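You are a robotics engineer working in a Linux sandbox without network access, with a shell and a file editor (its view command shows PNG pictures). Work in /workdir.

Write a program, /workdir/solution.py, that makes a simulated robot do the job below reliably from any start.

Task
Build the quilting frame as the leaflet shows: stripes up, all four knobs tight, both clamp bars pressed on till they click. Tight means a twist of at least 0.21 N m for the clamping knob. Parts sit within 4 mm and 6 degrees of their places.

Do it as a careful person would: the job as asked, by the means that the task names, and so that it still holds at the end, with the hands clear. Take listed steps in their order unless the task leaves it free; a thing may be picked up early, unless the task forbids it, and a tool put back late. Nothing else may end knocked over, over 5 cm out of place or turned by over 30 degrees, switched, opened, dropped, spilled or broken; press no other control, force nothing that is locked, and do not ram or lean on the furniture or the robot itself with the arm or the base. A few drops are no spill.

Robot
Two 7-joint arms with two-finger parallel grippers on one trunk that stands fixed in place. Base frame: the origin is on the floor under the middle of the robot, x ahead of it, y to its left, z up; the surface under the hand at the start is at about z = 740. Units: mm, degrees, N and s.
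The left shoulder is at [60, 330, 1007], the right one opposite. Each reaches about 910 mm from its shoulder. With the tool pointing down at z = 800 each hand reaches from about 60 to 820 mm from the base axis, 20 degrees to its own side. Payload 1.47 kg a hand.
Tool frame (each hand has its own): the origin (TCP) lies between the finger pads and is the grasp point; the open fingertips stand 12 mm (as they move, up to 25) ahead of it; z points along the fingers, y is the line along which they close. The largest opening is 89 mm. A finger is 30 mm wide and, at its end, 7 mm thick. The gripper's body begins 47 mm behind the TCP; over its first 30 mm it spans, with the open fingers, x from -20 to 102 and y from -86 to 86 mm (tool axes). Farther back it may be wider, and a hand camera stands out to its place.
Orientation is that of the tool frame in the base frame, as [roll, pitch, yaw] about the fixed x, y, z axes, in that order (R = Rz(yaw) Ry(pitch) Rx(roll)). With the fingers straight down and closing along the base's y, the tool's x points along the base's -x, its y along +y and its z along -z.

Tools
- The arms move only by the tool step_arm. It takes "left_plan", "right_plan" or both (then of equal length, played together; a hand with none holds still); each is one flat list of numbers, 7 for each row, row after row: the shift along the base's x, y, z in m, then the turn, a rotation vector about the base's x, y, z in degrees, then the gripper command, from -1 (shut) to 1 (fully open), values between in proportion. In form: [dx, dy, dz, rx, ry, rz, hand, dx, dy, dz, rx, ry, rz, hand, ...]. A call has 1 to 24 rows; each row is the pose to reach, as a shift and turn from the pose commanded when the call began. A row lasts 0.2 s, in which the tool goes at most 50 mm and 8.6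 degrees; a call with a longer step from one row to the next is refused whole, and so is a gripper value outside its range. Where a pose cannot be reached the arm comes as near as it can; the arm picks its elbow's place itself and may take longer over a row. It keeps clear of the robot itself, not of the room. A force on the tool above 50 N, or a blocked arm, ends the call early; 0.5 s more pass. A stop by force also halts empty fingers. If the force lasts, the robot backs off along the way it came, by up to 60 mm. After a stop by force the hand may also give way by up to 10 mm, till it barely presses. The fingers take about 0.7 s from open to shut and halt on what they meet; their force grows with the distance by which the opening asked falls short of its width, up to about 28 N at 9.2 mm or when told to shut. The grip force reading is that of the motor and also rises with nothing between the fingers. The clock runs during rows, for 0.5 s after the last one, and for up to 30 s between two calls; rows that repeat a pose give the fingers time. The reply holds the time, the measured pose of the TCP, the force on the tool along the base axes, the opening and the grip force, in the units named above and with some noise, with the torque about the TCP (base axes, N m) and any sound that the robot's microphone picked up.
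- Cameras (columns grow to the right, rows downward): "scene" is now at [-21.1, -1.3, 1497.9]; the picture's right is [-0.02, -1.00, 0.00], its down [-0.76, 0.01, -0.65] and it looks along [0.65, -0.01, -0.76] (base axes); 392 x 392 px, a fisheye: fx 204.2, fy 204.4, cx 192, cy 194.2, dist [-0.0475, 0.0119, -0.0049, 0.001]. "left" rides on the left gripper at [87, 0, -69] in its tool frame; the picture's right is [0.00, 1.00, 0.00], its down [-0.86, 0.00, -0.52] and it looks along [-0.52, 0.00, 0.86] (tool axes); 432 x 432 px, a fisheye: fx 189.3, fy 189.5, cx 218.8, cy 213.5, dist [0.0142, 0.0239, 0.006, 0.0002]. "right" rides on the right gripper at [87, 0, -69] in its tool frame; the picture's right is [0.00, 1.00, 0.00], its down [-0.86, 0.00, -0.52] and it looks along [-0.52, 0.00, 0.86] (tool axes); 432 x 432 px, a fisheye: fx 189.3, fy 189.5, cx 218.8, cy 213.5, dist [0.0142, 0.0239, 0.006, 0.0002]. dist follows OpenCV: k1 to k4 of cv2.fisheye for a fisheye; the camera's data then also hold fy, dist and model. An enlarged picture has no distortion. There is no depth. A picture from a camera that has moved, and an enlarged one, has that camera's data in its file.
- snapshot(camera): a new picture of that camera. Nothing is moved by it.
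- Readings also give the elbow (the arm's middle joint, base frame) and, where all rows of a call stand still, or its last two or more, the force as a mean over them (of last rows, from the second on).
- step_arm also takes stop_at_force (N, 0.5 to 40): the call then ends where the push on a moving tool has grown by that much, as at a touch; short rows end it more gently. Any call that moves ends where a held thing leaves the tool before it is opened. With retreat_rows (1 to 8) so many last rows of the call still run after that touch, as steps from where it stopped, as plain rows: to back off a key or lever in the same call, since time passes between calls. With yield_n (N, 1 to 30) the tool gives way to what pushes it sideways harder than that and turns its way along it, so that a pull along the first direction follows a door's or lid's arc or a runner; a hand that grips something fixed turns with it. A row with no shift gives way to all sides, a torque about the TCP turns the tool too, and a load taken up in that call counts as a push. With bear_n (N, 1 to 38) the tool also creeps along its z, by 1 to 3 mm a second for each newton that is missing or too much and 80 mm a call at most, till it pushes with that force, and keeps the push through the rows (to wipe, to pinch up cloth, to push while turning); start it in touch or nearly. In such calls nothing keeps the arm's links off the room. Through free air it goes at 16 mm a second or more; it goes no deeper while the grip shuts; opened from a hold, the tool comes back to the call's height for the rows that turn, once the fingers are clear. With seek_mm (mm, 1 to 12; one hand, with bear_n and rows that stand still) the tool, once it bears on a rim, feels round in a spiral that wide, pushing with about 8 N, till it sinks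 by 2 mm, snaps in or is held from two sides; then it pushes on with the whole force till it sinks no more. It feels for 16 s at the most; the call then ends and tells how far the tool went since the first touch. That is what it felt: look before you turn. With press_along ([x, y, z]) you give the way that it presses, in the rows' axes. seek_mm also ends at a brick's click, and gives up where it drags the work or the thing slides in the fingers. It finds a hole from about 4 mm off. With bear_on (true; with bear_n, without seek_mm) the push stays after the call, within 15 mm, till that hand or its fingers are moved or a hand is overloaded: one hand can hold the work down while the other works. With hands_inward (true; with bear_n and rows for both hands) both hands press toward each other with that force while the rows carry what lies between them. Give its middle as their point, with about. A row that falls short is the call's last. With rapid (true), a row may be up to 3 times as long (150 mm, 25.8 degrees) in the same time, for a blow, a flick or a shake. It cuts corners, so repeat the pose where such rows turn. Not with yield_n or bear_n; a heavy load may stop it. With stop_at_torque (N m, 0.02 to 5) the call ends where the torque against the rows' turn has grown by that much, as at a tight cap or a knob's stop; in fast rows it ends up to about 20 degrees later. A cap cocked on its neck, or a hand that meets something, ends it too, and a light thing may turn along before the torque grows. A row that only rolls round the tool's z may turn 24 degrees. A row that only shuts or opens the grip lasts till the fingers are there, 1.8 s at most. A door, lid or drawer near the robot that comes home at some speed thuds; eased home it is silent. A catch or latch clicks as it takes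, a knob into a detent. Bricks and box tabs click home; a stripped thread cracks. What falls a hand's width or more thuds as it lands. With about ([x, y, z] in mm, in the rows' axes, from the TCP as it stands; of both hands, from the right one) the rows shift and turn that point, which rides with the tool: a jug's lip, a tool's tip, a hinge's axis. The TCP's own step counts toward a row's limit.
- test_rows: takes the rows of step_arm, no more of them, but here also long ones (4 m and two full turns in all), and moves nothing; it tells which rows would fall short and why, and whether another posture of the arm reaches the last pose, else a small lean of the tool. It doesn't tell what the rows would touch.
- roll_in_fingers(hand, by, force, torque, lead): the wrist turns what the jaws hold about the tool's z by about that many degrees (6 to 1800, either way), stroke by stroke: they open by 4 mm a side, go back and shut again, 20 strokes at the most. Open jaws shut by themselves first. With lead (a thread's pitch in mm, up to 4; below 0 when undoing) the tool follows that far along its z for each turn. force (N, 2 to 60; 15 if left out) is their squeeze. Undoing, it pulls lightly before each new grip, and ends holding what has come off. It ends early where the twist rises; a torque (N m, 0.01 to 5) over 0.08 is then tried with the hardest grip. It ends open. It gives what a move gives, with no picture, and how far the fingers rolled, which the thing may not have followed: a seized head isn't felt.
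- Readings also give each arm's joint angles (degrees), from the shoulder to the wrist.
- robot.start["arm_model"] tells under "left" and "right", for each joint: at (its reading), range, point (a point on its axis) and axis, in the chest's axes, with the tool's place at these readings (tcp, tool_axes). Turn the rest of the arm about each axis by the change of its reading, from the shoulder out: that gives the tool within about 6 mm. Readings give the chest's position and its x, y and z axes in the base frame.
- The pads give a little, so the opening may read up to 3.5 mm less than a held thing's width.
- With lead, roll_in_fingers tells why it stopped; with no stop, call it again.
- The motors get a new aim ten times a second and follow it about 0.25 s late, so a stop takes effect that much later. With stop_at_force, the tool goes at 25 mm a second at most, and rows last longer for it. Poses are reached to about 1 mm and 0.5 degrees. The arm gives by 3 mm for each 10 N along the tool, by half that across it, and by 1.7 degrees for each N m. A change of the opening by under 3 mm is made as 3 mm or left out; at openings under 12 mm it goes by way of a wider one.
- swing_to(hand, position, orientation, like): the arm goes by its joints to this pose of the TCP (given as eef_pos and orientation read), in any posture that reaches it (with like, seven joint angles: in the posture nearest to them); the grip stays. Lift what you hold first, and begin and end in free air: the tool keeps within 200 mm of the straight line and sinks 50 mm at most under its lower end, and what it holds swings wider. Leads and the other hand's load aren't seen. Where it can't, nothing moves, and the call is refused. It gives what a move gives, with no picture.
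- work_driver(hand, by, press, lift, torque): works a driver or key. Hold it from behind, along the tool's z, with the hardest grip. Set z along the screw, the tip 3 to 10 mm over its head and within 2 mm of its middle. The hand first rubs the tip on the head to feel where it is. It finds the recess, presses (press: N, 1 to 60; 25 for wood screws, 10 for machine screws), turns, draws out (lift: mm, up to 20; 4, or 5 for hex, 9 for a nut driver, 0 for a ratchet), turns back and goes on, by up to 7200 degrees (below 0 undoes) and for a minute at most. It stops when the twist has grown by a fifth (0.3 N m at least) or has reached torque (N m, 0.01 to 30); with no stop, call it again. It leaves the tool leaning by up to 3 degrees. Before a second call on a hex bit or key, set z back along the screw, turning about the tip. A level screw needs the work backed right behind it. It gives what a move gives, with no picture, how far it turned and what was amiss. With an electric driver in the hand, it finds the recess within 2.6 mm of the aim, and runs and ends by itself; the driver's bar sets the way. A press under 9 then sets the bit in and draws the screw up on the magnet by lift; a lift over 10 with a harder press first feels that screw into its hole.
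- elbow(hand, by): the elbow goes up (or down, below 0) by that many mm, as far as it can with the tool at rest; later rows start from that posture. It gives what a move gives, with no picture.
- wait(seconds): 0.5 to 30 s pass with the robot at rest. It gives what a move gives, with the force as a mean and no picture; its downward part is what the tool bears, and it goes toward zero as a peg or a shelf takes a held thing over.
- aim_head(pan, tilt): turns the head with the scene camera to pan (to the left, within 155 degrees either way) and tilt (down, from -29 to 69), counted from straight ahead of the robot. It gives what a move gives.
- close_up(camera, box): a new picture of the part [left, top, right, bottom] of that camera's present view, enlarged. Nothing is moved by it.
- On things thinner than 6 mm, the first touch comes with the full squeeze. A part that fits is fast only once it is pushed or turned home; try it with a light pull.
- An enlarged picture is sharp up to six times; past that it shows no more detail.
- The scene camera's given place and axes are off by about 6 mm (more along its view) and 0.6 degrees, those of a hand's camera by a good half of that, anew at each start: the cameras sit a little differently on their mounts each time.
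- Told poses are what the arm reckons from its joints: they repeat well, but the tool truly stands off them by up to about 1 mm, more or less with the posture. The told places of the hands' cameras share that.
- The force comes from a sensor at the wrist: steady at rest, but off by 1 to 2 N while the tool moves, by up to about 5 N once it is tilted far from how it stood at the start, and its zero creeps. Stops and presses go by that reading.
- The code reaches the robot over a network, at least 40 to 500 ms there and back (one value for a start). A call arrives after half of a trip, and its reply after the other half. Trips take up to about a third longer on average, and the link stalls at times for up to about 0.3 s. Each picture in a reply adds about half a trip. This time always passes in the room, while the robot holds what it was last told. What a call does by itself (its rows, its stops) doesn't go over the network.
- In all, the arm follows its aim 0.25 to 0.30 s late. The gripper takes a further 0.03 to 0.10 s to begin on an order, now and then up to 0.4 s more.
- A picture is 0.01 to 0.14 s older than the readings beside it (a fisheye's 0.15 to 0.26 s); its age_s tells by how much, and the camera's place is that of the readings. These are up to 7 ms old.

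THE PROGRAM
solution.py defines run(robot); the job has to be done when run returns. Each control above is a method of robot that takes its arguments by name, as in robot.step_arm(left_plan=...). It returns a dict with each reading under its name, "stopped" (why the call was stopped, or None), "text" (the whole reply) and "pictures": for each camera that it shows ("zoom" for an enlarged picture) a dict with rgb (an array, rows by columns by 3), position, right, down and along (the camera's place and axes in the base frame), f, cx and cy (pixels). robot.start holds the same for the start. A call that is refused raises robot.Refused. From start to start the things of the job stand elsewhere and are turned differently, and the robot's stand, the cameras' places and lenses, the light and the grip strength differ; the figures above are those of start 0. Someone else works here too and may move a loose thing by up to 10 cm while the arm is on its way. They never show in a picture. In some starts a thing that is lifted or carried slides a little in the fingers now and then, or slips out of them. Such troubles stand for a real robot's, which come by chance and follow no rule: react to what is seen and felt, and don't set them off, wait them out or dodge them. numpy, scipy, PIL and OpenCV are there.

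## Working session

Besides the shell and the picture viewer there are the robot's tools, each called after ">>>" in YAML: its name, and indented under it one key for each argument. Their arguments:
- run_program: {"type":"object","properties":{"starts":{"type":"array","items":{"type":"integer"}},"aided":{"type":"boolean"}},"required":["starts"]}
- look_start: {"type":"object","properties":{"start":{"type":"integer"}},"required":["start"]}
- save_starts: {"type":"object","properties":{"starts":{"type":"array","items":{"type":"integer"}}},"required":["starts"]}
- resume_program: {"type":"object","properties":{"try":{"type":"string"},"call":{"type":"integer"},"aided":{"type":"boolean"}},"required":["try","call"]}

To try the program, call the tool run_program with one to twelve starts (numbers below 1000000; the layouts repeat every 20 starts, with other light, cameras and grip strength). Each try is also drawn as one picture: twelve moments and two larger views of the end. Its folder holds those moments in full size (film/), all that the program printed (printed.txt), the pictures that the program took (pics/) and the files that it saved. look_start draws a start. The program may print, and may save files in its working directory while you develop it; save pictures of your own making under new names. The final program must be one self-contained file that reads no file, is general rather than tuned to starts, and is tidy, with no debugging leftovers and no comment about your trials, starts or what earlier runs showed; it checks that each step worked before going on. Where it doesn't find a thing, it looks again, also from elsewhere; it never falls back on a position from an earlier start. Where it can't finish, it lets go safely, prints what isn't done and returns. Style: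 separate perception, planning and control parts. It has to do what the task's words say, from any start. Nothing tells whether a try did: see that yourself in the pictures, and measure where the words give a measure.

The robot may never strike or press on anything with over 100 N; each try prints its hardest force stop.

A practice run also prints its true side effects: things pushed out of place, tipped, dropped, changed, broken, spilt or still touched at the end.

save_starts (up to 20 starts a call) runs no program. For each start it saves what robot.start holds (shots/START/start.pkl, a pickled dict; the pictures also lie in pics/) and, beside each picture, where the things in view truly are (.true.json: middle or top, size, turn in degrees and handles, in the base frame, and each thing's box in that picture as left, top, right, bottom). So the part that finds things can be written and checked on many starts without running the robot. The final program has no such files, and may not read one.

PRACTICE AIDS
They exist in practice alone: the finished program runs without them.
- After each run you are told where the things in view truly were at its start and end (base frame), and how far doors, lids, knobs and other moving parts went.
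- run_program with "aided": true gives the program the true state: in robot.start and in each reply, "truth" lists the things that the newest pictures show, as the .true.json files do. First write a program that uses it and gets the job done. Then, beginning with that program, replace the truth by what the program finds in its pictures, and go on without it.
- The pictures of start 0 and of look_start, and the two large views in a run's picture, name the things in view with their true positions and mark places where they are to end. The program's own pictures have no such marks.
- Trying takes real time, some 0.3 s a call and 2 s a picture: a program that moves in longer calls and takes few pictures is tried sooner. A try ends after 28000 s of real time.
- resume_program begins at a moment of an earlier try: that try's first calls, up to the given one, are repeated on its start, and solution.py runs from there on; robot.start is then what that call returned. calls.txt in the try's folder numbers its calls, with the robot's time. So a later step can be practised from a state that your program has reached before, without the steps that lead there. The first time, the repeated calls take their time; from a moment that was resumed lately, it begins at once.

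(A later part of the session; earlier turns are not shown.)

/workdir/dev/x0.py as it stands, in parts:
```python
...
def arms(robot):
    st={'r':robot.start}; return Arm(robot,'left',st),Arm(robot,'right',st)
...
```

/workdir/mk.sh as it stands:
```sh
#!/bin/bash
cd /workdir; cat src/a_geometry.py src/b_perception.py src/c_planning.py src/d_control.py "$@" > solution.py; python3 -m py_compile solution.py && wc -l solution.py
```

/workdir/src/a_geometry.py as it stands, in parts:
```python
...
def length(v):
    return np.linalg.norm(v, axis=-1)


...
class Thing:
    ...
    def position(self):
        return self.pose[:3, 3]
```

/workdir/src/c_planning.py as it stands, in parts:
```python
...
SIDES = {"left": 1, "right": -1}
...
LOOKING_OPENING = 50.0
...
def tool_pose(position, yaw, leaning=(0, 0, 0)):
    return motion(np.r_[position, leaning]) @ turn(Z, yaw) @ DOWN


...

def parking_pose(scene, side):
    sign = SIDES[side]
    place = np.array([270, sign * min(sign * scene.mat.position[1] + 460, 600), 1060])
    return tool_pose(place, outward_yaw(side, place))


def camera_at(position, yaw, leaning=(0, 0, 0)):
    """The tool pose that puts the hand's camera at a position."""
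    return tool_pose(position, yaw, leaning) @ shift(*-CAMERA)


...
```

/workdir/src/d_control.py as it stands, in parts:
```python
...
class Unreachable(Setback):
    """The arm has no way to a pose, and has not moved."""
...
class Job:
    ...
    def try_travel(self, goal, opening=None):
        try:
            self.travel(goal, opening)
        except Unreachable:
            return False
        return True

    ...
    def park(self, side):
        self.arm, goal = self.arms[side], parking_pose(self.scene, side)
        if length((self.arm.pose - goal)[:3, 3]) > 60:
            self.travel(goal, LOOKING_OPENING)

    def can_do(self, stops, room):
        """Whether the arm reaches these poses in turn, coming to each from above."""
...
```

```bash
cd /workdir && sed -n 1,330p src/d_control.py
```

```text
# ======================================================================================
# Control: the arms and the job
# ======================================================================================

ROWS_PER_CALL = 24
THREAD_PITCH = 1.25
TIGHT = 0.33                        # N m; the task asks for 0.21, and the reading is noisy
SETBACKS_PER_STEP = 12
SURE = 0.7                          # the support from which a fit is believed
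AIMS = (0, 0), (0, 0), (1.2, 0), (-1.2, 0), (0, 1), (0, -1), (2.4, 0), (-2.4, 0)    # offsets along the tool's x and y


class Setback(Exception):
    """A step did not go as planned; it can be tried again after a new look."""


class Unreachable(Setback):
    """The arm has no way to a pose, and has not moved."""


class Arm:
    """One arm with its gripper and its camera."""

    def __init__(self, robot, side, readings):
        self.robot, self.side, self.readings = robot, side, readings
        self.lens = robot.start["pictures"][side]
        self.mount, self.correction = inverse(self.pose) @ camera_pose(self.lens), np.eye(4)
        self.cast = colour_cast(self.lens["rgb"])
        self.aim = self.pose            # the pose that the arm is told, from which it strays a little at random
        self.asked = self.opening       # the opening that the gripper is told
        self.load = None                # the part in the fingers, its pose in the tool frame
        self.clicked = False

    def reading(self, name):
        return np.array(self.readings[f"{self.side}_{name}"], float)

    @property
    def pose(self):
        pose = shift(*self.reading("eef_pos"))
        pose[:3, :3] = Rotation.from_euler("xyz", self.reading("orientation"), degrees=True).as_matrix()
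        return pose

    @property
    def opening(self):
        return float(self.reading("opening"))

    @property
    def wrist(self):
        return self.reading("joint angles")[-1]

    @property
    def twist(self):
        """The torque that resists a clockwise turn of the tool."""
        return -self.reading("wrist_torque") @ self.pose[:3, 2]

    @property
    def holds_something(self):
        return self.asked == 0 and self.opening > 6

    @property
    def body(self):
        opening = round(max(self.asked, self.opening))
        return np.concatenate([hand_cloud(opening, opening), cloud((self.load.shape if self.load else NOTHING).points, 3)])

    def rows(self, origin, path):
        rows = [np.r_[(pose - origin)[:3, 3] / 1000, step_of(pose @ inverse(origin))[3:],
                      min(2 * self.asked / WIDE_OPEN - 1, 1)] for pose in path]
        return {f"{self.side}_plan": np.ravel(rows).tolist()}

    def reaches(self, path):
        some = [path[index] for index in np.linspace(0, len(path) - 1, min(len(path), ROWS_PER_CALL)).astype(int)]
        try:
            return not some or "every row is in reach" in self.robot.test_rows(**self.rows(self.aim, some))["text"]
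        except self.robot.Refused:
            return False

    def follow(self, path, **options):
        """Moves along tool poses, one for each row; tells whether a stop that was asked for ended it."""
        path = [self.aim] + list(path)
        for first in range(0, len(path) - 1, ROWS_PER_CALL):
            reply = self.robot.step_arm(**self.rows(path[first], path[first + 1:][:ROWS_PER_CALL]), **options)
            self.readings.update(reply)
            told = path[min(first + ROWS_PER_CALL, len(path) - 1)]
            stray = step_of(inverse(told) @ self.pose)
            self.aim = self.pose if reply["stopped"] or length(stray) > 5 else told @ motion(0.25 * stray)
            self.clicked |= any(sound in reply["text"] for sound in ("snap", "click"))
            if self.load and not self.holds_something:
                raise Setback(f"the {self.load.kind.name} has left the fingers")
            if reply["stopped"] and not options:
                raise Setback(reply["stopped"])
            if reply["stopped"]:
                return True
        return False

    def move(self, goal, mm=25.0):
        self.follow(straight(self.aim, goal, mm))

    def feel(self, goal, force):
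        """Goes straight to the goal, slowly at the end; tells whether a touch stopped it."""
        start = self.aim
        way = (start - goal)[:3, 3]
        near = shift(*way * min(10 / max(length(way), 1e-6), 1)) @ goal
        return self.follow(straight(start, near, 5)[:-1] + straight(near, goal, 2), stop_at_force=force)

    def grip(self, opening):
        self.asked = opening
        self.follow([self.aim])

    def let_go(self, opening):
        """Opens the fingers; gives the part that they held, in the base frame."""
        part, self.load = Thing(self.load.kind, self.pose @ self.load.pose, 1.0), None
        self.grip(opening)
        return part

    def roll(self, angle, step=20.0, about=np.eye(4), **options):
        """Turns about the z axis of a pose in the tool frame; clockwise it follows the thread down."""
        start, count = self.aim @ about, int(np.ceil(abs(angle) / step))
        path = [start @ motion([0, 0, max(part, 0) * THREAD_PITCH / 360, 0, 0, part]) @ inverse(about)
                for part in np.linspace(0, angle, count + 1)[1:]]
        return self.follow(path, **options)

    def room_to_roll(self, direction):
        """How far the wrist can turn clockwise (1) or the other way (-1)."""
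        return max(WRIST_RANGE + direction * SIDES[self.side] * self.wrist, 0)

    def in_the_way(self, picture, with_load=True):
        """The solids of the hand that hide a part of a picture."""
        solids = hand_shape(round(self.opening)).solids[:8] + (self.load.shape.solids if self.load and with_load else [])
        return [planes @ self.mount @ inverse(camera_pose(picture)) for planes in solids]

    def snapshot(self):
        picture = self.robot.snapshot(camera=self.side)["pictures"][self.side]
        self.cast = colour_cast(picture["rgb"]) if self.cast is None else self.cast
        return picture

    def overhead(self, picture):
        """A whole picture as a view of the table from straight above."""
        camera = camera_pose(picture) @ self.correction
        return View.overhead(picture, camera, 0 if self.cast is None else self.cast,
                             camera[:3, 3] - 60 * unit(camera[:3, 1] * [1, 1, 0]), self.in_the_way(picture))

    def close_ups(self, points, pad=14, with_load=True, widest=170):
        """Enlarged views of these points."""
        rays = carry(inverse(self.pose @ self.mount @ self.correction), points)
        rays = rays[unit(rays)[:, 2] > 0.57]
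        boxes = tiles(fisheye_pixels(self.lens, rays), pad, len(self.lens["rgb"]), widest) if len(rays) else []
        pictures = [self.robot.close_up(camera=self.side, box=box)["pictures"]["zoom"] for box in boxes]
        return [View(picture["rgb"], 0 if self.cast is None else self.cast, camera_pose(picture) @ self.correction,
                     picture["f"], (picture["cx"], picture["cy"]), length(rays).mean(), self.in_the_way(picture, with_load))
                for picture in pictures]


def table_spots(middle, reach):
    """A grid of places around a point."""
    return np.stack(np.meshgrid(*(np.arange(-half, half, 7.0) for half in reach)), -1).reshape(-1, 2) + middle[:2]


class Job:
    """Builds the frame part by part, with one arm at a time."""

    def __init__(self, robot):
        readings = dict(robot.start)
        self.robot = robot
        self.arms = {side: Arm(robot, side, readings) for side in SIDES}
        self.arm = self.arms["left"]
        self.scene = Scene(Thing(BASE, shift(500, 0, MAT_TOP + 11)))
        self.setbacks = Counter()       # for each part and arm
        self.last_seen = {}             # for each kind, where one went missing

    # ---- the steps of the leaflet ----

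    def build(self):
        """Does the steps in their order; tells whether all of them got done."""
        scene = self.scene
        if not self.insist(self.survey, lambda: scene.props):
            return False
        for _ in range(3):
            for kind in PARTS:
                if not self.insist(lambda: self.advance(kind), lambda: not scene.open_slots(kind)):
                    return False
            if self.insist(self.inspect, lambda: self.inspected) and all(slot.filled for slot in scene.slots):
                return True
        return False

    def insist(self, step, done):
        """Repeats a step till it is done, within a limit on setbacks; tells whether it got done."""
        setbacks = 0
        for _ in range(4 * SETBACKS_PER_STEP):
            if done() or setbacks >= SETBACKS_PER_STEP:
                break
            try:
                step()
            except (Setback, self.robot.Refused) as setback:
                print(f"Setback: {setback}.")
                setbacks += 1
                self.free_the_hand()
        return bool(done())

    def advance(self, kind):
        """Brings one part of a kind into its slot, or into a better position for that."""
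        scene = self.scene
        if sum(part.kind is kind for part in scene.loose) < len(scene.open_slots(kind)):
            self.find_missing(kind)
        side, part, slot = next_task(scene, kind, self.setbacks)
        self.setbacks[part, side] += 1
        self.use(side)
        views = self.examine(part)
        if scene.slot_around(part):
            slot = scene.slot_around(part)
        else:
            self.take(part, slot, views)
            part, slot = self.deliver(slot)
        if slot:
            self.secure(part, slot)
            self.confirm(part, slot)

    def inspect(self):
        self.inspected = True

    inspected = False

    def finish(self):
        """Leaves both hands empty and clear of the work."""
        self.free_the_hand()
        for side in SIDES:
            try:
                self.park(side)
            except (Setback, self.robot.Refused) as setback:
                print(f"The {side} arm is not parked: {setback}.")

    def free_the_hand(self):
        """After a setback: lays down what the hand holds and backs away from the work."""
        arm = self.arm
        try:
            if arm.load and arm.holds_something:
                arm.move(raised(arm.pose, 40))
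                self.set_down(self.choose_release(None))
                return
        except (Setback, self.robot.Refused):
            pass
        try:
            if arm.load:
                self.last_seen[arm.load.kind] = arm.pose[:3, 3]
                arm.load = None
            if arm.holds_something:
                arm.feel(raised(arm.pose, MAT_TOP + 25 - arm.pose[2, 3]), 3)
                arm.grip(arm.opening + 12)
            if arm.pose[2, 3] < 950:
                arm.move(raised(backed(arm.pose, 25), 25))
        except (Setback, self.robot.Refused) as setback:
            print(f"The hand could not back away: {setback}.")

    # ---- moving about ----

    def travel(self, goal, opening=None):
        arm = self.arm
        arm.asked = arm.asked if opening is None else opening
        for path in routes(arm.side, arm.wrist, arm.aim, goal, arm.body, Room(self.scene)):
            if arm.reaches(path):
                arm.follow(path)
                return
        raise Unreachable("a pose is out of reach")

    def try_travel(self, goal, opening=None):
        try:
            self.travel(goal, opening)
        except Unreachable:
            return False
        return True

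    def use(self, side):
        """Puts one arm to work and parks the other."""
        for other in SIDES.keys() - {side}:
            self.park(other)
        self.arm = self.arms[side]

    def park(self, side):
        self.arm, goal = self.arms[side], parking_pose(self.scene, side)
        if length((self.arm.pose - goal)[:3, 3]) > 60:
            self.travel(goal, LOOKING_OPENING)

    def can_do(self, stops, room):
        """Whether the arm reaches these poses in turn, coming to each from above."""
        arm, path = self.arm, [self.arm.aim]
        for stop in stops:
            wrist = wrist_angles(arm.side, arm.wrist, path)[-1]
            way = next(routes(arm.side, wrist, path[-1], backed(stop, 30), arm.body, room), None)
            if way is None:
                return False
            path += way + [stop, stop, backed(stop, 30)]
        return arm.reaches(path)

    # ---- looking ----

    def survey(self):
        """Finds the base, calibrates both cameras on it and then finds everything else."""
        scene, views = self.scene, []
        self.find_base()
        for side in SIDES:
            self.use(side)
            views += self.calibrate_camera()
        scene.mat = find_mat(views) or scene.mat
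        spots = table_spots(scene.mat.position + 25 * X, (240, 560))
        for kind in (LONG_RAIL, LEG, SHORT_RAIL, KNOB, BAR):
            lays = kind.lays if kind in (KNOB, BAR) else kind.lays[:1]
            found = search(views, kind, spots, [MAT_TOP - 2], lays, scene.things())
            scene.loose += [part for part in found[:kind.count] if part.score > 0.55]
        rests = search(views, REST, table_spots(scene.mat.position, (155, 430)), [MAT_TOP], REST.lays, scene.things())
        scene.props = [rest for rest in rests[:REST.count] if rest.score > 0.55]
        scene.props.append(find_leaflet(views, scene.mat, scene.things()))

    def find_base(self):
        """Finds the base in wide views; where they don't show it, the hands move for the next look."""
        scene, views = self.scene, [arm.overhead(arm.snapshot()) for arm in self.arms.values()]
        found = search(views, BASE, table_spots(np.array([500, 0]), (250, 450)), [MAT_TOP], BASE.lays, [])
        if not found or found[0].score < 0.45:
            for side, sign in SIDES.items():
                self.arm = self.arms[side]
                self.travel(tool_pose([RANDOM.uniform(330, 480), sign * RANDOM.uniform(130, 280), 1080], 0))
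            raise Setback("the base is not in view")
        scene.base.pose = placed(levelled(found[0].pose), [*found[0].position[:2], MAT_TOP + 11])
        scene.mat.pose = placed(scene.base.pose, [*scene.base.position[:2], MAT_TOP])

    def calibrate_camera(self):
        """Looks at the base from several sides to learn how the camera sits; gives wide views of this side."""
        arm, base, sign = self.arm, self.scene.base, SIDES[self.arm.side]
        close, wide, arm.correction = [], [], np.eye(4)
        for back, aside, height, yaw, roll in ((150, 130, 1040, 10, 0), (60, 10, 1040, 40, 0), (30, 170, 1010, 40, 30),
                                               (10, 40, 1040, 200, 0), (40, 250, 1040, 80, 0)):
```

```bash
cd /workdir && sed -n 331,800p src/d_control.py; cat dev/hook.py
```

```text
            place = np.r_[base.position[:2] + [-back, sign * aside], height]
            if self.try_travel(camera_at(place, sign * yaw, -sign * roll * X), WIDE_OPEN):
                wide += [arm.snapshot()] if aside > 100 and not roll else []
                close += arm.close_ups(base.shape.points, 10, widest=400) if aside < 200 else []
        result = calibrate(close, base)
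        if result is None:
            raise Setback("the views of the base don't agree")
        arm.correction, base.pose = result
        return [arm.overhead(picture) for picture in wide]

    def search_around(self, middle, kind, floors):
        """Candidates for a thing, from a wide view above a place."""
        poses = {side: camera_at([*middle[:2], 1060], outward_yaw(side, middle) + RANDOM.uniform(-130, 130)) for side in SIDES}
        if not self.arm.load:
            self.use(min(SIDES, key=lambda side: strain(side, poses[side]) - SIDES[side] * middle[1] / 500))
        if not self.try_travel(poses[self.arm.side]):
            return []
        known = self.scene.things() if kind is not BASE else self.scene.props
        view = self.arm.overhead(self.arm.snapshot())
        return [thing for thing in search([view], kind, table_spots(middle, (220, 220)), floors, kind.lays, known)[:3]
                if thing.score > 0.4]

    def find_missing(self, kind):
        """Looks for a part around the place where it was last, and then all over the table."""
        scene = self.scene
        places = [scene.base.position + [x, y, 0] for y in (0, 200, -200, 380, -380) for x in (-130, 30)]
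        last = self.last_seen.get(kind, scene.base.position)
        for middle in [last] + sorted(places, key=lambda place: length(place - last)):
            above_frame = length(middle[:2] - scene.base.position[:2]) < 300
            floors = [MAT_TOP - 2] + [MAT_TOP + 22, MAT_TOP + 100][:above_frame * (1 + (kind is not LEG))]
            for part in self.search_around(middle, kind, floors):
                scene.loose.append(part)
                try:
                    self.examine(part)
                    self.last_seen[kind] = part.position
                    return
                except Setback:
                    scene.loose = [other for other in scene.loose if other is not part]
        raise Setback(f"a {kind.name} is nowhere in view")

    def examine(self, part):
        """Measures a loose part and its neighbours in close views from two places; gives the views."""
        arm, scene = self.arm, self.scene
        options = grasps(arm.side, part)
        yaw = coordinates(options[0].tool)[6] if options else outward_yaw(arm.side, part.position)
        pairs = look_pairs(scene, arm.side, part, yaw)
        for pair in pairs[min(sum(self.setbacks[part, side] for side in SIDES) // 3, len(pairs) // 2):][:4]:
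            views = []
            for tool in sorted(pair, key=lambda tool: length((tool - arm.pose)[:3, 3])):
                if self.try_travel(tool, LOOKING_OPENING):
                    views.append(arm.close_ups(part.shape.points, 24))
            if len(views) == 2:
                break
        else:
            raise Unreachable(f"the hand can't get above a {part.kind.name}")
        views, others = views[0] + views[1], solids_of(scene.things(part))
        found = pin_down(views, part, 8, others)
        if found.score < SURE:
            self.lose(part)
        part.pose = fit_resting(views, found, others)
        return views

    def lose(self, part):
        self.scene.loose.remove(part)
        self.last_seen[part.kind] = part.position
        raise Setback(f"a {part.kind.name} is not where it was")

    def watch_load(self):
        """Measures how the part sits in the fingers."""
        arm = self.arm
        views = arm.close_ups(carry(arm.pose, arm.load.shape.points), with_load=False)
        pose, score = fit_held(views, arm.pose, arm.load, solids_of(self.scene.things()))
        if score < 0.5:
            raise Setback(f"the {arm.load.kind.name} can't be made out in the fingers")
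        arm.load.pose = pose

    def locate_frame(self, views, others=()):
        """Follows the frame where close views show it, and looks for it where they don't."""
        scene = self.scene
        pose, score = fit_frame(views, scene.frame(), scene.base.pose, 4, others)
        if score < 0.55:
            for base in self.search_around(scene.base.position, BASE, [MAT_TOP])[:1]:
                yaw = wrap(2 * heading((inverse(scene.base.pose) @ base.pose)[:3, 0])) / 2
                scene.base.pose = placed(scene.base.pose @ turn(Z, yaw), [*base.position[:2], scene.base.position[2]])
            return False
        scene.base.pose = pose
        return True

    # ---- handling ----

    def take(self, part, slot, views):
        """Picks a part up, in a way that suits its slot."""
        arm, scene = self.arm, self.scene
        room = Room(scene, part)
        plans = (plan for count in (4, 16) for plan in plan_moves(scene, arm.side, part, slot, count)[:count])
        grasp = next((grasp for grasp, release in plans if self.can_do([grasp.tool, release.tool], room)), None)
        if grasp is None:
            raise Unreachable(f"the hand has no way to take a {part.kind.name}")
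        hold = inverse(grasp.tool) @ part.pose
        points = carry(hold, part.kind.shape.points)
        clearing = fingertip(grasp.width) - points[abs(points[:, 0]) < 30, 2].min() + 12
        self.travel(backed(grasp.tool, clearing), grasp.opening)

        last_views, others = arm.close_ups(part.shape.points), solids_of(scene.things(part))
        check = refine(last_views, part.kind.shape, part.pose, spreads(1, 1), others)
        if support(last_views, part.kind.shape, check, others)[0] < 0.55:
            raise Setback(f"a {part.kind.name} is not where it was just seen")
        before, part.pose = part.pose, fit_resting(views + last_views, part, others)
        tool = shift(*carry(part.pose @ inverse(before), grasp.tool[:3, 3]) - grasp.tool[:3, 3]) @ grasp.tool
        if arm.feel(tool, 4):
            if length((arm.pose - tool)[:3, 3]) > 3:
                raise Setback(f"the fingers touched something on the way to a {part.kind.name}")
            arm.move(backed(arm.pose, 1.5))
        arm.grip(0)
        if not 0.5 * grasp.width < arm.opening < grasp.width + 5:
            arm.grip(grasp.opening)
            raise Setback(f"the fingers did not close on the {part.kind.name}")
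        scene.loose.remove(part)
        arm.load, arm.clicked = Thing(part.kind, squared(inverse(arm.pose) @ part.pose, part.kind)), False
        arm.move(raised(arm.pose, 30), 10)
        self.watch_load()

    def choose_release(self, slot):
        arm, scene = self.arm, self.scene
        room, spots = Room(scene), free_spots(scene, Thing(arm.load.kind, arm.pose @ arm.load.pose))
        options = releases(scene, room, arm.side, arm.load, round(arm.opening), slot, spots)
        for release in itertools.islice(options, 24):
            if self.can_do([release.tool], room):
                return release
        raise Unreachable(f"there is no place for the {arm.load.kind.name}")

    def deliver(self, slot):
        """Lets the held part go in its slot, else on a free spot; gives the part, and the slot if it is there."""
        for aim in AIMS:
            release = self.choose_release(slot)
            if release.slot is None:
                return self.set_down(release), None
            if self.insert(release, aim):
                return self.put(release), slot
        return self.set_down(self.choose_release(None)), None

    def put(self, release):
        part = self.arm.let_go(release.opening)
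        self.scene.loose.append(part)
        return part

    def set_down(self, release):
        arm = self.arm
        self.travel(raised(release.tool, 16))
        self.watch_load()
        arm.feel(raised(release.tool, -2), 2.5)
        part = self.put(release)
        arm.move(backed(arm.pose, 35), 12)
        return part

    def sight_seat(self, slot, tool):
        """The slot's seat, measured from beside the tool pose above it; None where the frame had to be searched for."""
        arm, scene = self.arm, self.scene
        room, above = Room(scene), raised(tool, slot.entry + 22)
        places = [raised(above @ shift(0, aside, 0), up) for aside in (-50, 50) for up in (0, 40, 80)]
        places = sorted((pose for pose in places if room.clear(pose, arm.body, 8)),
                        key=lambda pose: pose[2, 3] / 10 + posture(arm.side, pose)[0] / 50)
        if not any(self.try_travel(pose) for pose in places):
            raise Unreachable(f"the place of the {slot.kind.name} can't be looked at")
        views = arm.close_ups(carry(scene.seat(slot), slot.kind.shape.points), 30)
        if not self.locate_frame(views):
            return None
        guide, seat = slot.guide.at(inverse(slot.seat)), scene.seat(slot)
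        others = [planes @ inverse(scene.base.pose) for planes in scene.frame().solids]
        return refine(views, guide, seat, np.array([0.5, 0.5, 0.3, 0, 0, 0.2]), others)

    def insert(self, release, aim):
        """Lowers the held part into its slot; tells whether it went in."""
        arm, slot, scene = self.arm, release.slot, self.scene
        spin, planned = inverse(scene.seat(slot)) @ release.tool @ arm.load.pose, arm.load.pose
        seat = self.sight_seat(slot, release.tool)
        self.watch_load()
        if seat is None or displacement(slot.kind.shape, planned, arm.load.pose) > 5:
            return False
        tool = seat @ spin @ inverse(arm.load.pose) @ shift(*aim, 0)
        above = raised(tool, slot.entry + 6)
        self.travel(above)
        depth_to_enter = max(slot.entry - 5, slot.stop)
        arm.feel(raised(tool, depth_to_enter if depth_to_enter > slot.stop + 3 else slot.stop - 3), 4)
        self.watch_load()
        if scene.rise(slot, arm.pose @ arm.load.pose) > (slot.entry + depth_to_enter) / 2 + 0.4:
            arm.move(raised(arm.pose, 16), 8)
            return False
        if slot.kind is KNOB:
            arm.roll(arm.room_to_roll(1), 8, arm.load.pose @ DOWN, stop_at_torque=0.2)
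        elif depth_to_enter > slot.stop + 3:
            arm.feel(raised(arm.pose, -1 - scene.rise(slot, arm.pose @ arm.load.pose)), 6)
        return True

    def secure(self, part, slot):
        """Brings a part that has entered its slot home."""
        if part.kind is KNOB:
            self.screw_down(part, slot)
        elif part.kind is BAR:
            self.press_down(part, slot, 36, (0, -50, 50))
        elif self.scene.rise(slot, part.pose) > 3:
            self.press_down(part, slot, 12, (0,))

    def screw_down(self, knob, slot):
        """Turns a knob on its stud, stroke by stroke, till it is tight."""
        arm, seat = self.arm, self.scene.seat(slot)
        place = np.r_[knob.position[:2], seat[2, 3] + fingertip(30) - 2.5]
        if length(arm.pose[:3, 3] - place) > 20:
            self.travel(tool_pose(place + 40 * Z, outward_yaw(arm.side, place)), 44)
        for _ in range(12):
            arm.move(tool_pose(place, coordinates(arm.aim)[6]), 10)
            arm.roll(-arm.room_to_roll(-1), 23)
            slack = arm.twist
            arm.grip(0)
            if not 26 < arm.opening < 34:
                arm.grip(44)
                raise Setback("the fingers did not close on the knob")
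            firm = 0
            if arm.roll(arm.room_to_roll(1), stop_at_torque=0.15):
                for _ in range(min(20, int(arm.room_to_roll(1) / 4))):
                    arm.roll(4)
                    firm = firm + 1 if arm.twist - slack > TIGHT else 0
                    if firm == 2:
                        break
            arm.grip(44)
            if firm == 2:
                knob.pose = placed(knob.pose, [*place[:2], seat[2, 3]])
                return
        raise Setback("the knob does not get tight")

    def press_down(self, part, slot, force, offsets):
        """Presses on a part with the closed fingertips, at one place after another till it clicks."""
        arm, seat = self.arm, self.scene.seat(slot)
        top = part.kind.shape.points[:, 2].max() + self.scene.rise(slot, part.pose) + fingertip(0)
        yaw = min((heading(seat[:3, 0]) + half for half in (0, 180)),
                  key=lambda yaw: abs(wrap(yaw - coordinates(arm.pose)[6])))
        for offset in offsets:
            if arm.clicked and part.kind is BAR:
                break
            tool = tool_pose(carry(seat, [offset, 0, top]), yaw)
            arm.move(raised(arm.pose, max(tool[2, 3] + 12 - arm.pose[2, 3], 0)))
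            self.travel(raised(tool, 12), 0)
            if not arm.feel(raised(tool, -8), 4):
                raise Setback(f"the fingertips did not meet the {part.kind.name}")
            arm.follow([arm.aim] * 12, bear_n=force)
            arm.aim = arm.pose
            arm.move(raised(tool, 12))
        if part.kind is BAR and not arm.clicked:
            raise Setback("the clamp bar does not click")
        part.pose = raised(part.pose, -self.scene.rise(slot, part.pose))

    def confirm(self, part, slot):
        """Looks whether a part sits in its slot."""
        arm, scene = self.arm, self.scene
        top = part.shape.points[:, 2].max()
        arm.move(raised(arm.pose, max(top + 55 - arm.pose[2, 3], 0)))
        arm.grip(LOOKING_OPENING) if arm.asked == 0 else None
        views = arm.close_ups(part.shape.points, 20)
        if not self.sits(views, slot):
            raise Setback(f"the {part.kind.name} does not sit in its place")
        scene.loose.remove(part)
        slot.filled = True
        print(f"Fitted {part.kind.name} {part.kind.count - len(scene.open_slots(part.kind))} of {part.kind.count}.")

    def sits(self, views, slot):
        scene = self.scene
        self.locate_frame(views, slot.kind.shape.at(scene.seat(slot)).solids)
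        seat, others = scene.seat(slot), [planes @ inverse(scene.base.pose) for planes in scene.frame().solids]
        pose, score = best_fit(views, slot.kind.shape, [seat] * 2, np.array([0.6, 0.6, 3, 1, 1, 0.5]), others)
        return score > 0.55 and scene.rise(slot, pose) < 3


def run(robot):
    job = Job(robot)
    try:
        job.build()
    finally:
        job.finish()
    undone = Counter(slot.kind.name for slot in job.scene.slots if not slot.filled)
    print("Not done: " + ", ".join(f"{count} x {name}" for name, count in undone.items()) if undone
          else "The quilting frame is built.")


# ---- practice only ----
import pickle, time, traceback
np.set_printoptions(precision=1, suppress=True, linewidth=200)
_T = open('trace.txt', 'w', buffering=1); _REC = []; _S = {'t': 0, 'truth': [], 'n': 0}
_NAMES = {'frame base': BASE, 'frame leg': LEG, 'short rail': SHORT_RAIL, 'striped long rail': LONG_RAIL, 'clamping knob': KNOB, 'clamp bar': BAR}
def _log(*a): print(f"#{_S['n']} t{_S['t']:.0f}", *a, file=_T)
def _vs(kind, pose):
    c = carry(pose, kind.shape.points); c = (c.min(0) + c.max(0)) / 2
    T = [t for t in _S['truth'] if _NAMES.get(t['name']) is kind]
    s = f"{kind.name} at {c} tilt {tilt(pose):.1f}"
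    if not T: return s
    t = min(T, key=lambda t: length(c - t['centre']))
    return s + f" err {c - t['centre']} truetilt {t['tilt']}"
class _Proxy:
    def __init__(s, r): s.r = r; s.start = r.start; s.Refused = r.Refused; s.keep('start', {}, r.start)
    def keep(s, name, kw, rep):
        d = dict(rep); d['pictures'] = {k: {a: b for a, b in v.items() if a != 'rgb'} for k, v in (rep.get('pictures') or {}).items()}
        _REC.append((name, kw, d)); _S['t'] = rep.get('time_s', _S['t'])
        if rep.get('truth'): _S['truth'] = rep['truth']
    def __getattr__(s, name):
        def f(**kw):
            _S['n'] += 1
            try: rep = getattr(s.r, name)(**kw)
            except s.r.Refused as e: _REC.append((name, kw, str(e))); _log('REFUSED', name, e); raise
            s.keep(name, kw, rep)
            extra = [l for l in rep['text'].split('\n') if l and not l.startswith(('time_s', 'left_', 'right_', 'chest', 'head', 'every row', 'truth', 'picture', 'left joints', 'right joints'))]
            if name == 'step_arm' and (extra or len(kw) > 1):
                d = 'left' if 'left_plan' in kw else 'right'
                _log('   ', {k: v for k, v in kw.items() if 'plan' not in k}, rep[d + '_eef_pos'], 'F', rep[d + '_ft_force'], 'T', rep[d + '_wrist_torque'], 'op', rep[d + '_opening'], ' | '.join(extra)[:150].replace('the force on the tool changed by as much as was asked', 'FORCE').replace("; the commanded pose now lies on the row's line, as far along as the tool got", ''))
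            if name == 'test_rows' and extra: _log('    test:', ' | '.join(extra)[:220])
            return rep
        return f
def _wrap(owner, name, show):
    g = globals(); old = getattr(owner, name) if owner else g[name]
    def new(*a, **k):
        t0 = time.process_time(); r = old(*a, **k)
        try: _log(name, show(r, *a, **k), f'({time.process_time() - t0:.0f}s)' if time.process_time() - t0 > 3 and not owner else '')
        except Exception as e: _log(name, 'hook error', repr(e))
        return r
    setattr(owner, name, new) if owner else g.__setitem__(name, new)
_wrap(None, 'search', lambda r, v, kind, *a: f"{kind.name} " + ' '.join(f'{t.score:.2f}@{t.position}' for t in r[:kind.count + 1]))
_wrap(None, 'calibrate', lambda r, *a: r and step_of(r[0]))
_wrap(None, 'next_task', lambda r, *a: f"===== {r[0]} {r[1].kind.name} {r[1].position} -> {r[2].seat[:2, 3]}")
_wrap(None, 'pin_down', lambda r, *a: f"{r.score:.2f} " + _vs(r.kind, r.pose))
_wrap(None, 'fit_resting', lambda r, v, t, o: _vs(t.kind, r))
_wrap(None, 'fit_held', lambda r, v, tool, load, o: f"{r[1]:.2f} moved {(r[0] - load.pose)[:3, 3]} {step_of(r[0] @ inverse(load.pose))[3:]} " + _vs(load.kind, tool @ r[0]))
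_wrap(None, 'fit_frame', lambda r, v, s, p, *a: f"{r[1]:.2f} moved {step_of(inverse(p) @ r[0])[[0, 1, 5]]} " + _vs(BASE, r[0]))
_wrap(Job, 'sight_seat', lambda r, j, slot, t: r is not None and step_of(inverse(j.scene.seat(slot)) @ r))
_wrap(Job, 'choose_release', lambda r, j, s: f"cost {r.cost:.0f} lean {lean(r.tool):.0f} slot {bool(r.slot)} at {r.tool[:3, 3]} open {r.opening}")
_wrap(Job, 'insert', lambda r, j, rel, aim: f"{r} {aim}")
_wrap(Scene, 'rise', lambda r, *a: f"{r:.1f}")
_wrap(Job, 'sits', lambda r, *a: r)
_wrap(Arm, 'grip', lambda r, a, o: f"{o} -> {a.opening} at {a.pose[:3, 3]} lean {lean(a.pose):.0f} j7 {a.wrist}")
_wrap(Arm, 'roll', lambda r, a, ang, *x, **k: f"{ang:.0f} twist {a.twist:.2f} j7 {a.wrist}")
_print = print
def print(*a, **k):
    if k: return _print(*a, **k)
    _log('>>>', *a)
    if not str(a[0]).startswith('Fitted'): _print(f"#{_S['n']}", *a)
_run = run
def run(robot):
    try: _run(_Proxy(robot))
    except Exception: _log(traceback.format_exc()); _print(traceback.format_exc()[-600:])
    finally: pickle.dump(_REC, open('replies.pkl', 'wb'))
```

```bash
cd /workdir && python3 - <<'E'
import re
p='src/c_planning.py'; s=open(p).read()
old=s[s.index('def parking_pose('):s.index('def camera_at(')]
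new='''def parking_poses(scene, side):
    """Poses beside the mat where an arm is out of the other's way; the best first."""
    sign = SIDES[side]
    aside = min(sign * scene.mat.position[1] + 470, 600)
    return [tool_pose([x, sign * (aside - inward), 1060], sign * yaw)
            for inward, x, yaw in itertools.product((0, 50), (330, 400), (90, 50, 130))]


'''
s=s.replace(old,new); open(p,'w').write(s)
p='src/d_control.py'; s=open(p).read()
old=s[s.index('    def park('):s.index('    def can_do(')]
new='''    def park(self, side):
        self.arm, poses = self.arms[side], parking_poses(self.scene, side)
        parked = any(length((self.arm.pose - pose)[:3, 3]) < 25 for pose in poses)
        if not parked and not any(self.try_travel(pose, LOOKING_OPENING) for pose in poses):
            raise Unreachable(f"the {side} arm can't get out of the way")

'''
s=s.replace(old,new); open(p,'w').write(s)
E
grep -n parking_pose src/* dev/*.py; ./mk.sh dev/hook.py
```

```text
src/c_planning.py:196:def parking_poses(scene, side):
src/d_control.py:279:        self.arm, poses = self.arms[side], parking_poses(self.scene, side)
1888 solution.py
```

>>> run_program:
  starts: [0,3]
  aided: true

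```text
start 0: the program ran to its end; ended at 1136 s after 773 calls; force stops 0; side effects: none; picture: runs/015_start0/film.png
truly, at the start (base frame, mm): frame base middle [473.0, -178.0, 759.0], turned -90.0 degrees; frame leg middle [533.0, 12.0, 802.0], turned -90.0 degrees; frame leg middle [533.0, -368.0, 802.0], turned -90.0 degrees; frame leg middle [458.0, 12.0, 802.0], turned -90.0 degrees; frame leg middle [458.0, -368.0, 802.0], turned -90.0 degrees; short rail middle [512.0, 65.0, 754.0], turned -177.0 degrees; striped long rail middle [428.0, 132.0, 754.0], turned 0.0 degrees; short rail middle [482.0, -416.0, 754.0], turned -1.0 degrees; striped long rail middle [428.0, -488.0, 754.0], turned 0.0 degrees; clamping knob middle [308.0, 67.0, 756.0], turned 63.0 degrees; clamping knob middle [316.0, -164.0, 756.0], turned 20.0 degrees; clamping knob middle [292.0, -227.0, 756.0], turned -34.0 degrees; clamping knob middle [254.0, -299.0, 755.0], turned -85.0 degrees; clamp bar middle [546.0, 209.0, 759.0], turned 16.0 degrees; clamp bar middle [540.0, -563.0, 760.0], turned -173.0 degrees; bar rest middle [448.0, 197.0, 755.0], turned -90.0 degrees
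truly, at the end (base frame, mm): frame base middle [474.0, -178.0, 759.0], turned -90.0 degrees; frame leg middle [546.0, -63.0, 808.0], turned -92.0 degrees; frame leg middle [546.0, -293.0, 808.0], turned -92.0 degrees; frame leg middle [402.0, -63.0, 808.0], turned -91.0 degrees; frame leg middle [402.0, -293.0, 808.0], turned -92.0 degrees; short rail middle [474.0, -63.0, 835.0], turned 179.0 degrees; striped long rail middle [402.0, -178.0, 847.0], turned 90.0 degrees; short rail middle [474.0, -293.0, 835.0], turned 0.0 degrees; striped long rail middle [546.0, -178.0, 847.0], turned 90.0 degrees; clamping knob middle [402.0, -63.0, 861.0], turned 176.0 degrees; clamping knob middle [402.0, -293.0, 861.0], turned 51.0 degrees; clamp bar middle [402.0, -178.0, 855.0], turned -90.0 degrees; clamp bar middle [546.0, -178.0, 855.0], turned -90.0 degrees; bar rest middle [448.0, -553.0, 755.0], turned -90.0 degrees; bar rest middle [448.0, 197.0, 755.0], turned -90.0 degrees
#241 Setback: a long rail is not where it was just seen.
#285 Setback: a long rail is not where it was.
#544 Setback: a knob is not where it was.
#773 The quilting frame is built.

start 3: the program ran to its end; ended at 1287 s after 788 calls; force stops 0; side effects: none; picture: runs/015_start3/film.png
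truly, at the start (base frame, mm): frame base middle [570.0, 14.0, 759.0], turned -88.0 degrees; frame leg middle [624.0, 206.0, 802.0], turned -88.0 degrees; frame leg middle [635.0, -174.0, 802.0], turned -88.0 degrees; frame leg middle [549.0, 204.0, 802.0], turned -88.0 degrees; frame leg middle [560.0, -176.0, 802.0], turned -88.0 degrees; short rail middle [558.0, 264.0, 754.0], turned 2.0 degrees; striped long rail middle [516.0, 323.0, 754.0], turned 2.0 degrees; short rail middle [572.0, -236.0, 754.0], turned 2.0 degrees; striped long rail middle [533.0, -297.0, 754.0], turned 2.0 degrees; clamping knob middle [391.0, 216.0, 756.0], turned -127.0 degrees; clamping knob middle [384.0, 6.0, 756.0], turned -78.0 degrees; clamping knob middle [406.0, 115.0, 756.0], turned -6.0 degrees; clamping knob middle [389.0, 60.0, 756.0], turned 71.0 degrees; clamp bar middle [560.0, 419.0, 756.0], turned -139.0 degrees; clamp bar middle [484.0, -418.0, 750.0], turned 176.0 degrees; bar rest middle [534.0, 388.0, 755.0], turned -88.0 degrees
truly, at the end (base frame, mm): frame base middle [570.0, 14.0, 759.0], turned -89.0 degrees; frame leg middle [640.0, 131.0, 808.0], turned -91.0 degrees; frame leg middle [496.0, 128.0, 808.0], turned -91.0 degrees; short rail middle [568.0, 129.0, 835.0], turned 1.0 degrees; striped long rail middle [641.0, 15.0, 847.0], turned -89.0 degrees; short rail middle [571.0, -101.0, 835.0], turned 1.0 degrees; striped long rail middle [498.0, 13.0, 847.0], turned 91.0 degrees; clamping knob middle [643.0, -99.0, 861.0], turned -4.0 degrees; clamping knob middle [640.0, 131.0, 861.0], turned 69.0 degrees; clamping knob middle [500.0, -102.0, 861.0], turned -132.0 degrees; clamp bar middle [641.0, 15.0, 855.0], turned 91.0 degrees; clamp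 bar middle [498.0, 13.0, 855.0], turned -89.0 degrees; red project board middle [525.0, 13.0, 744.0], turned -88.0 degrees; quilting frame leaflet middle [846.0, 48.0, 873.0], turned -79.0 degrees; bar rest middle [555.0, -361.0, 755.0], turned -88.0 degrees; bar rest middle [534.0, 388.0, 755.0], turned -88.0 degrees
#484 Setback: a knob is not where it was just seen.
#788 The left arm is not parked: the left arm can't get out of the way.
#788 The quilting frame is built.
```

View /workdir/runs/015_start0/film.png

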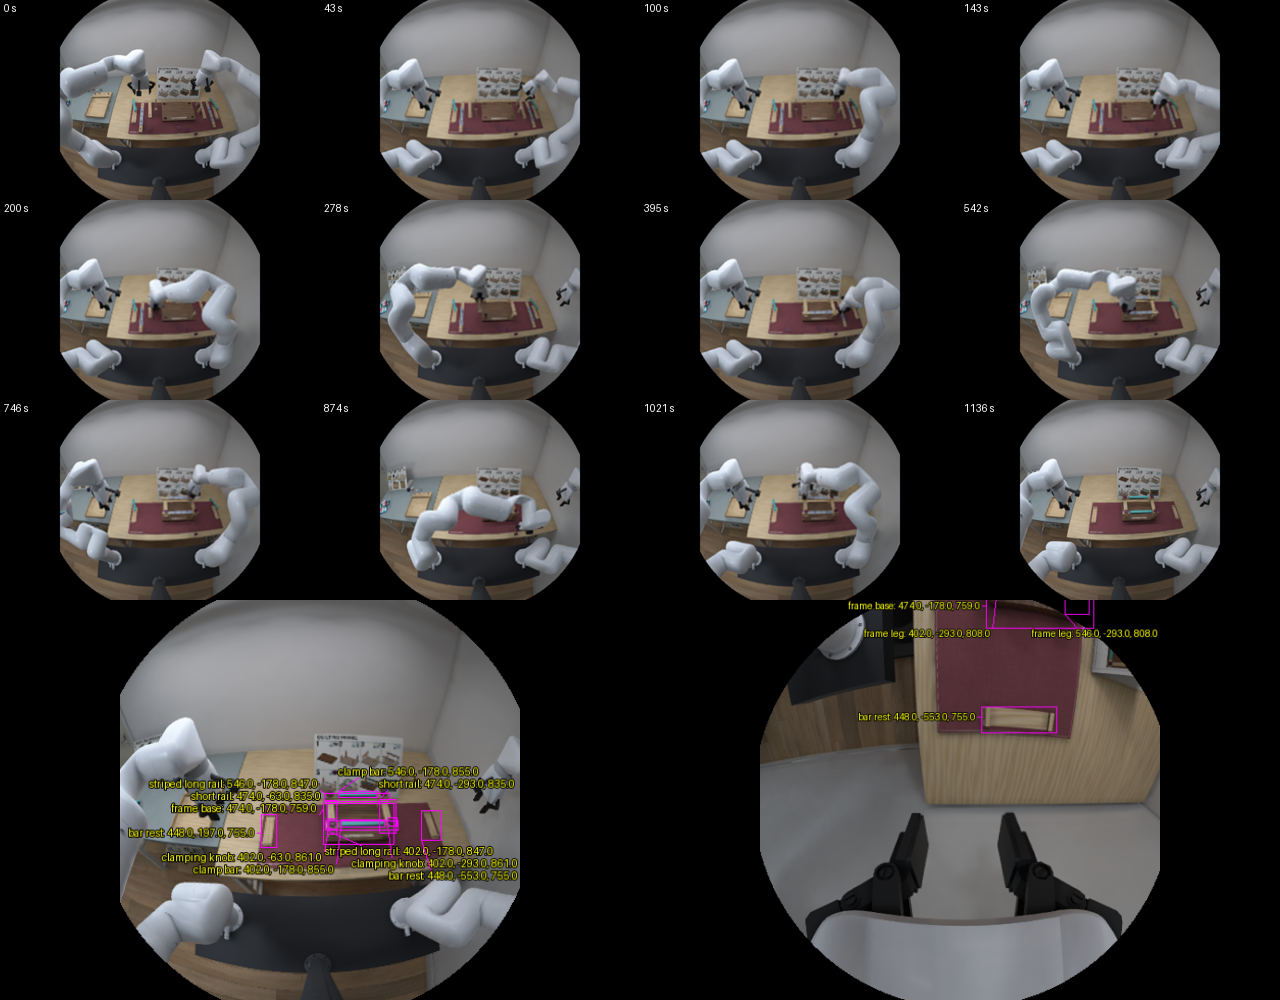

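```bash
cd /workdir && wc runs/015_start*/trace.txt && ls runs/015_start0 && cat runs/015_start0/printed.txt | cut -c1-300 | tail -20; awk -F'[# ]' '$2>=228 && $2<=330' runs/015_start0/trace.txt | cut -c1-230
```

```text
  555  8849 46023 runs/015_start0/trace.txt
  584  9829 51165 runs/015_start3/trace.txt
 1139 18678 97188 total
calls.txt
film
film.png
pics
printed.txt
replies.pkl
solution.py
trace.txt
#241 Setback: a long rail is not where it was just seen.
#285 Setback: a long rail is not where it was.
#544 Setback: a knob is not where it was.
#773 The quilting frame is built.
#236 t303 pin_down 0.90 long rail at [ 428.8 -489.4  755.4] tilt 0.4 err [ 0.8 -1.4  1.4] truetilt 0 
#236 t303 fit_resting long rail at [ 428.9 -489.4  754.4] tilt 0.0 err [ 0.9 -1.4  0.4] truetilt 0 
#241 t308 >>> Setback: a long rail is not where it was just seen.
#242 t310 next_task ===== right long rail [428.5 133.  753.2] -> [-72.   0.] 
#250 t319 pin_down 0.90 long rail at [428.4 131.1 754.7] tilt 0.3 err [ 0.4 -0.9  0.7] truetilt 0 
#250 t319 fit_resting long rail at [428.4 131.  754.2] tilt 0.0 err [ 0.4 -1.   0.2] truetilt 0 
#255 t324 fit_resting long rail at [428.4 131.  754.3] tilt 0.0 err [ 0.4 -1.   0.3] truetilt 0 
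#256 t327     {'stop_at_force': 4} [428.6, 131.0, 774.9] F [0.3, -0.3, 0.1] T [0.04, 0.05, 0.01] op 44.0 
#257 t328 grip 0 -> 26.0 at [428.6 131.  775. ] lean 0 j7 34.0 
#260 t330 fit_held 0.99 moved [-0.3  1.2 -0.2] [0.  0.1 0.1] long rail at [428.2 129.5 784.4] tilt 0.2 err [ 0.2 -1.5  0.4] truetilt 0 
#261 t330 choose_release cost 0 lean 0 slot True at [ 399.1 -177.4  867.5] open 44 
#265 t336 fit_frame 0.85 moved [ 1.9 -0.4  0.2] base at [ 474.3 -178.6  759. ] tilt 0.0 err [ 1.3 -0.6  0. ] truetilt 0 
#265 t336 sight_seat [-0.1  0.1 -0.  -0.   0.   0. ] 
#267 t336 fit_held 0.98 moved [-1.3 -0.4 -0.3] [-0.1 -0.1 -0.1] long rail at [ 349.8 -178.5  891.1] tilt 0.4 err [ 0.8 -1.5  0.1] truetilt 0 
#270 t343     {'stop_at_force': 4} [401.4, -176.7, 884.0] F [0.3, -0.3, -0.6] T [0.04, 0.05, 0.01] op 26.0 
#272 t343 fit_held 0.98 moved [-0.1  0.3  0. ] [0.  0.1 0. ] long rail at [ 402.6 -178.6  863.8] tilt 0.4 err [ 1.6 -1.6  0.8] truetilt 0 
#272 t343 rise 17.8 
#272 t343 rise 17.8 
#273 t346     {'stop_at_force': 6} [402.1, -176.1, 868.1] F [-0.6, -0.1, 4.5] T [-0.14, 0.13, -0.01] op 26.0 
#273 t346 insert True (0, 0) 
#274 t348 grip 44 -> 44.0 at [ 402.1 -176.2  868.2] lean 0 j7 -50.8 
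#274 t348 rise 1.4 
#277 t349 fit_frame 0.83 moved [-0.2 -0.3  0.1] base at [ 474.1 -178.9  759. ] tilt 0.0 err [ 1.1 -0.9  0. ] truetilt 0 
#277 t349 rise 1.3 
#277 t349 sits True 
#277 t349 >>> Fitted long rail 1 of 2.
#277 t349 next_task ===== right long rail [ 428.9 -489.4  754.4] -> [72.  0.] 
#285 t358 pin_down 0.41 long rail at [ 166.1 -465.   808.2] tilt 161.9 err [-278.9  -69.    54.2] truetilt 0 
#285 t358 >>> Setback: a long rail is not where it was.
#289 t366 search long rail 0.96@[ 445.9 -396.5  752.9] 0.51@[ 260.  -424.7  752.8] 0.46@[ 630.1 -295.5  760.4] 
#297 t378 pin_down 0.90 long rail at [ 446.2 -397.9  755.3] tilt 0.5 err [ 1.2 -1.9  1.3] truetilt 0 
#297 t378 fit_resting long rail at [ 446.1 -397.9  754.4] tilt 0.0 err [ 1.1 -1.9  0.4] truetilt 0 
#297 t378 next_task ===== right long rail [ 446.1 -397.9  754.4] -> [72.  0.] 
#305 t385 pin_down 0.89 long rail at [ 446.  -397.7  755.2] tilt 0.2 err [ 1.  -1.7  1.2] truetilt 0 
#305 t385 fit_resting long rail at [ 446.  -397.7  754.4] tilt 0.0 err [ 1.  -1.7  0.4] truetilt 0 
#310 t390 fit_resting long rail at [ 445.8 -397.8  754.5] tilt 0.0 err [ 0.8 -1.8  0.5] truetilt 0 
#311 t393     {'stop_at_force': 4} [445.9, -397.9, 774.6] F [0.8, -0.1, 0.0] T [0.01, 0.12, 0.01] op 44.0 
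#312 t395 grip 0 -> 26.0 at [ 445.8 -397.9  774.5] lean 0 j7 -26.9 
#315 t396 fit_held 0.98 moved [-0.4  1.4 -0.3] [0.  0.  0.1] long rail at [ 445.6 -399.2  785.3] tilt 0.0 err [ 0.6 -1.2  1.3] truetilt 0 
#316 t396 choose_release cost 0 lean 0 slot True at [ 544.7 -178.5  866.7] open 44 
#320 t402 fit_frame 0.89 moved [-0.4 -0.4  0. ] base at [ 473.7 -179.3  759. ] tilt 0.0 err [ 0.7 -1.3  0. ] truetilt 0 
#320 t402 sight_seat [-0.1  0.1 -0.  -0.   0.   0. ] 
#322 t402 fit_held 0.98 moved [-1.1 -0.4 -0. ] [-0.1  0.1 -0. ] long rail at [ 496.1 -180.1  891. ] tilt 0.3 err [ 1.1 -1.1  1. ] truetilt 0 
#325 t409     {'stop_at_force': 4} [544.4, -177.8, 884.2] F [0.4, -0.2, -0.6] T [0.03, 0.07, 0.0] op 26.0 
#327 t409 fit_held 0.99 moved [ 0.1  0.1 -0.1] [-0.  -0.  -0.1] long rail at [ 545.5 -179.3  864.6] tilt 0.0 err [ 0.5 -1.3  0.6] truetilt 0 
#327 t409 rise 17.6 
#327 t409 rise 17.6 
#328 t412     {'stop_at_force': 6} [544.4, -177.4, 867.2] F [0.0, -0.4, 3.3] T [0.07, 0.16, -0.02] op 26.0 
#328 t412 insert True (0, 0) 
#329 t414 grip 44 -> 44.0 at [ 544.4 -177.4  867.3] lean 0 j7 -90.6 
#329 t414 rise 0.9 
```

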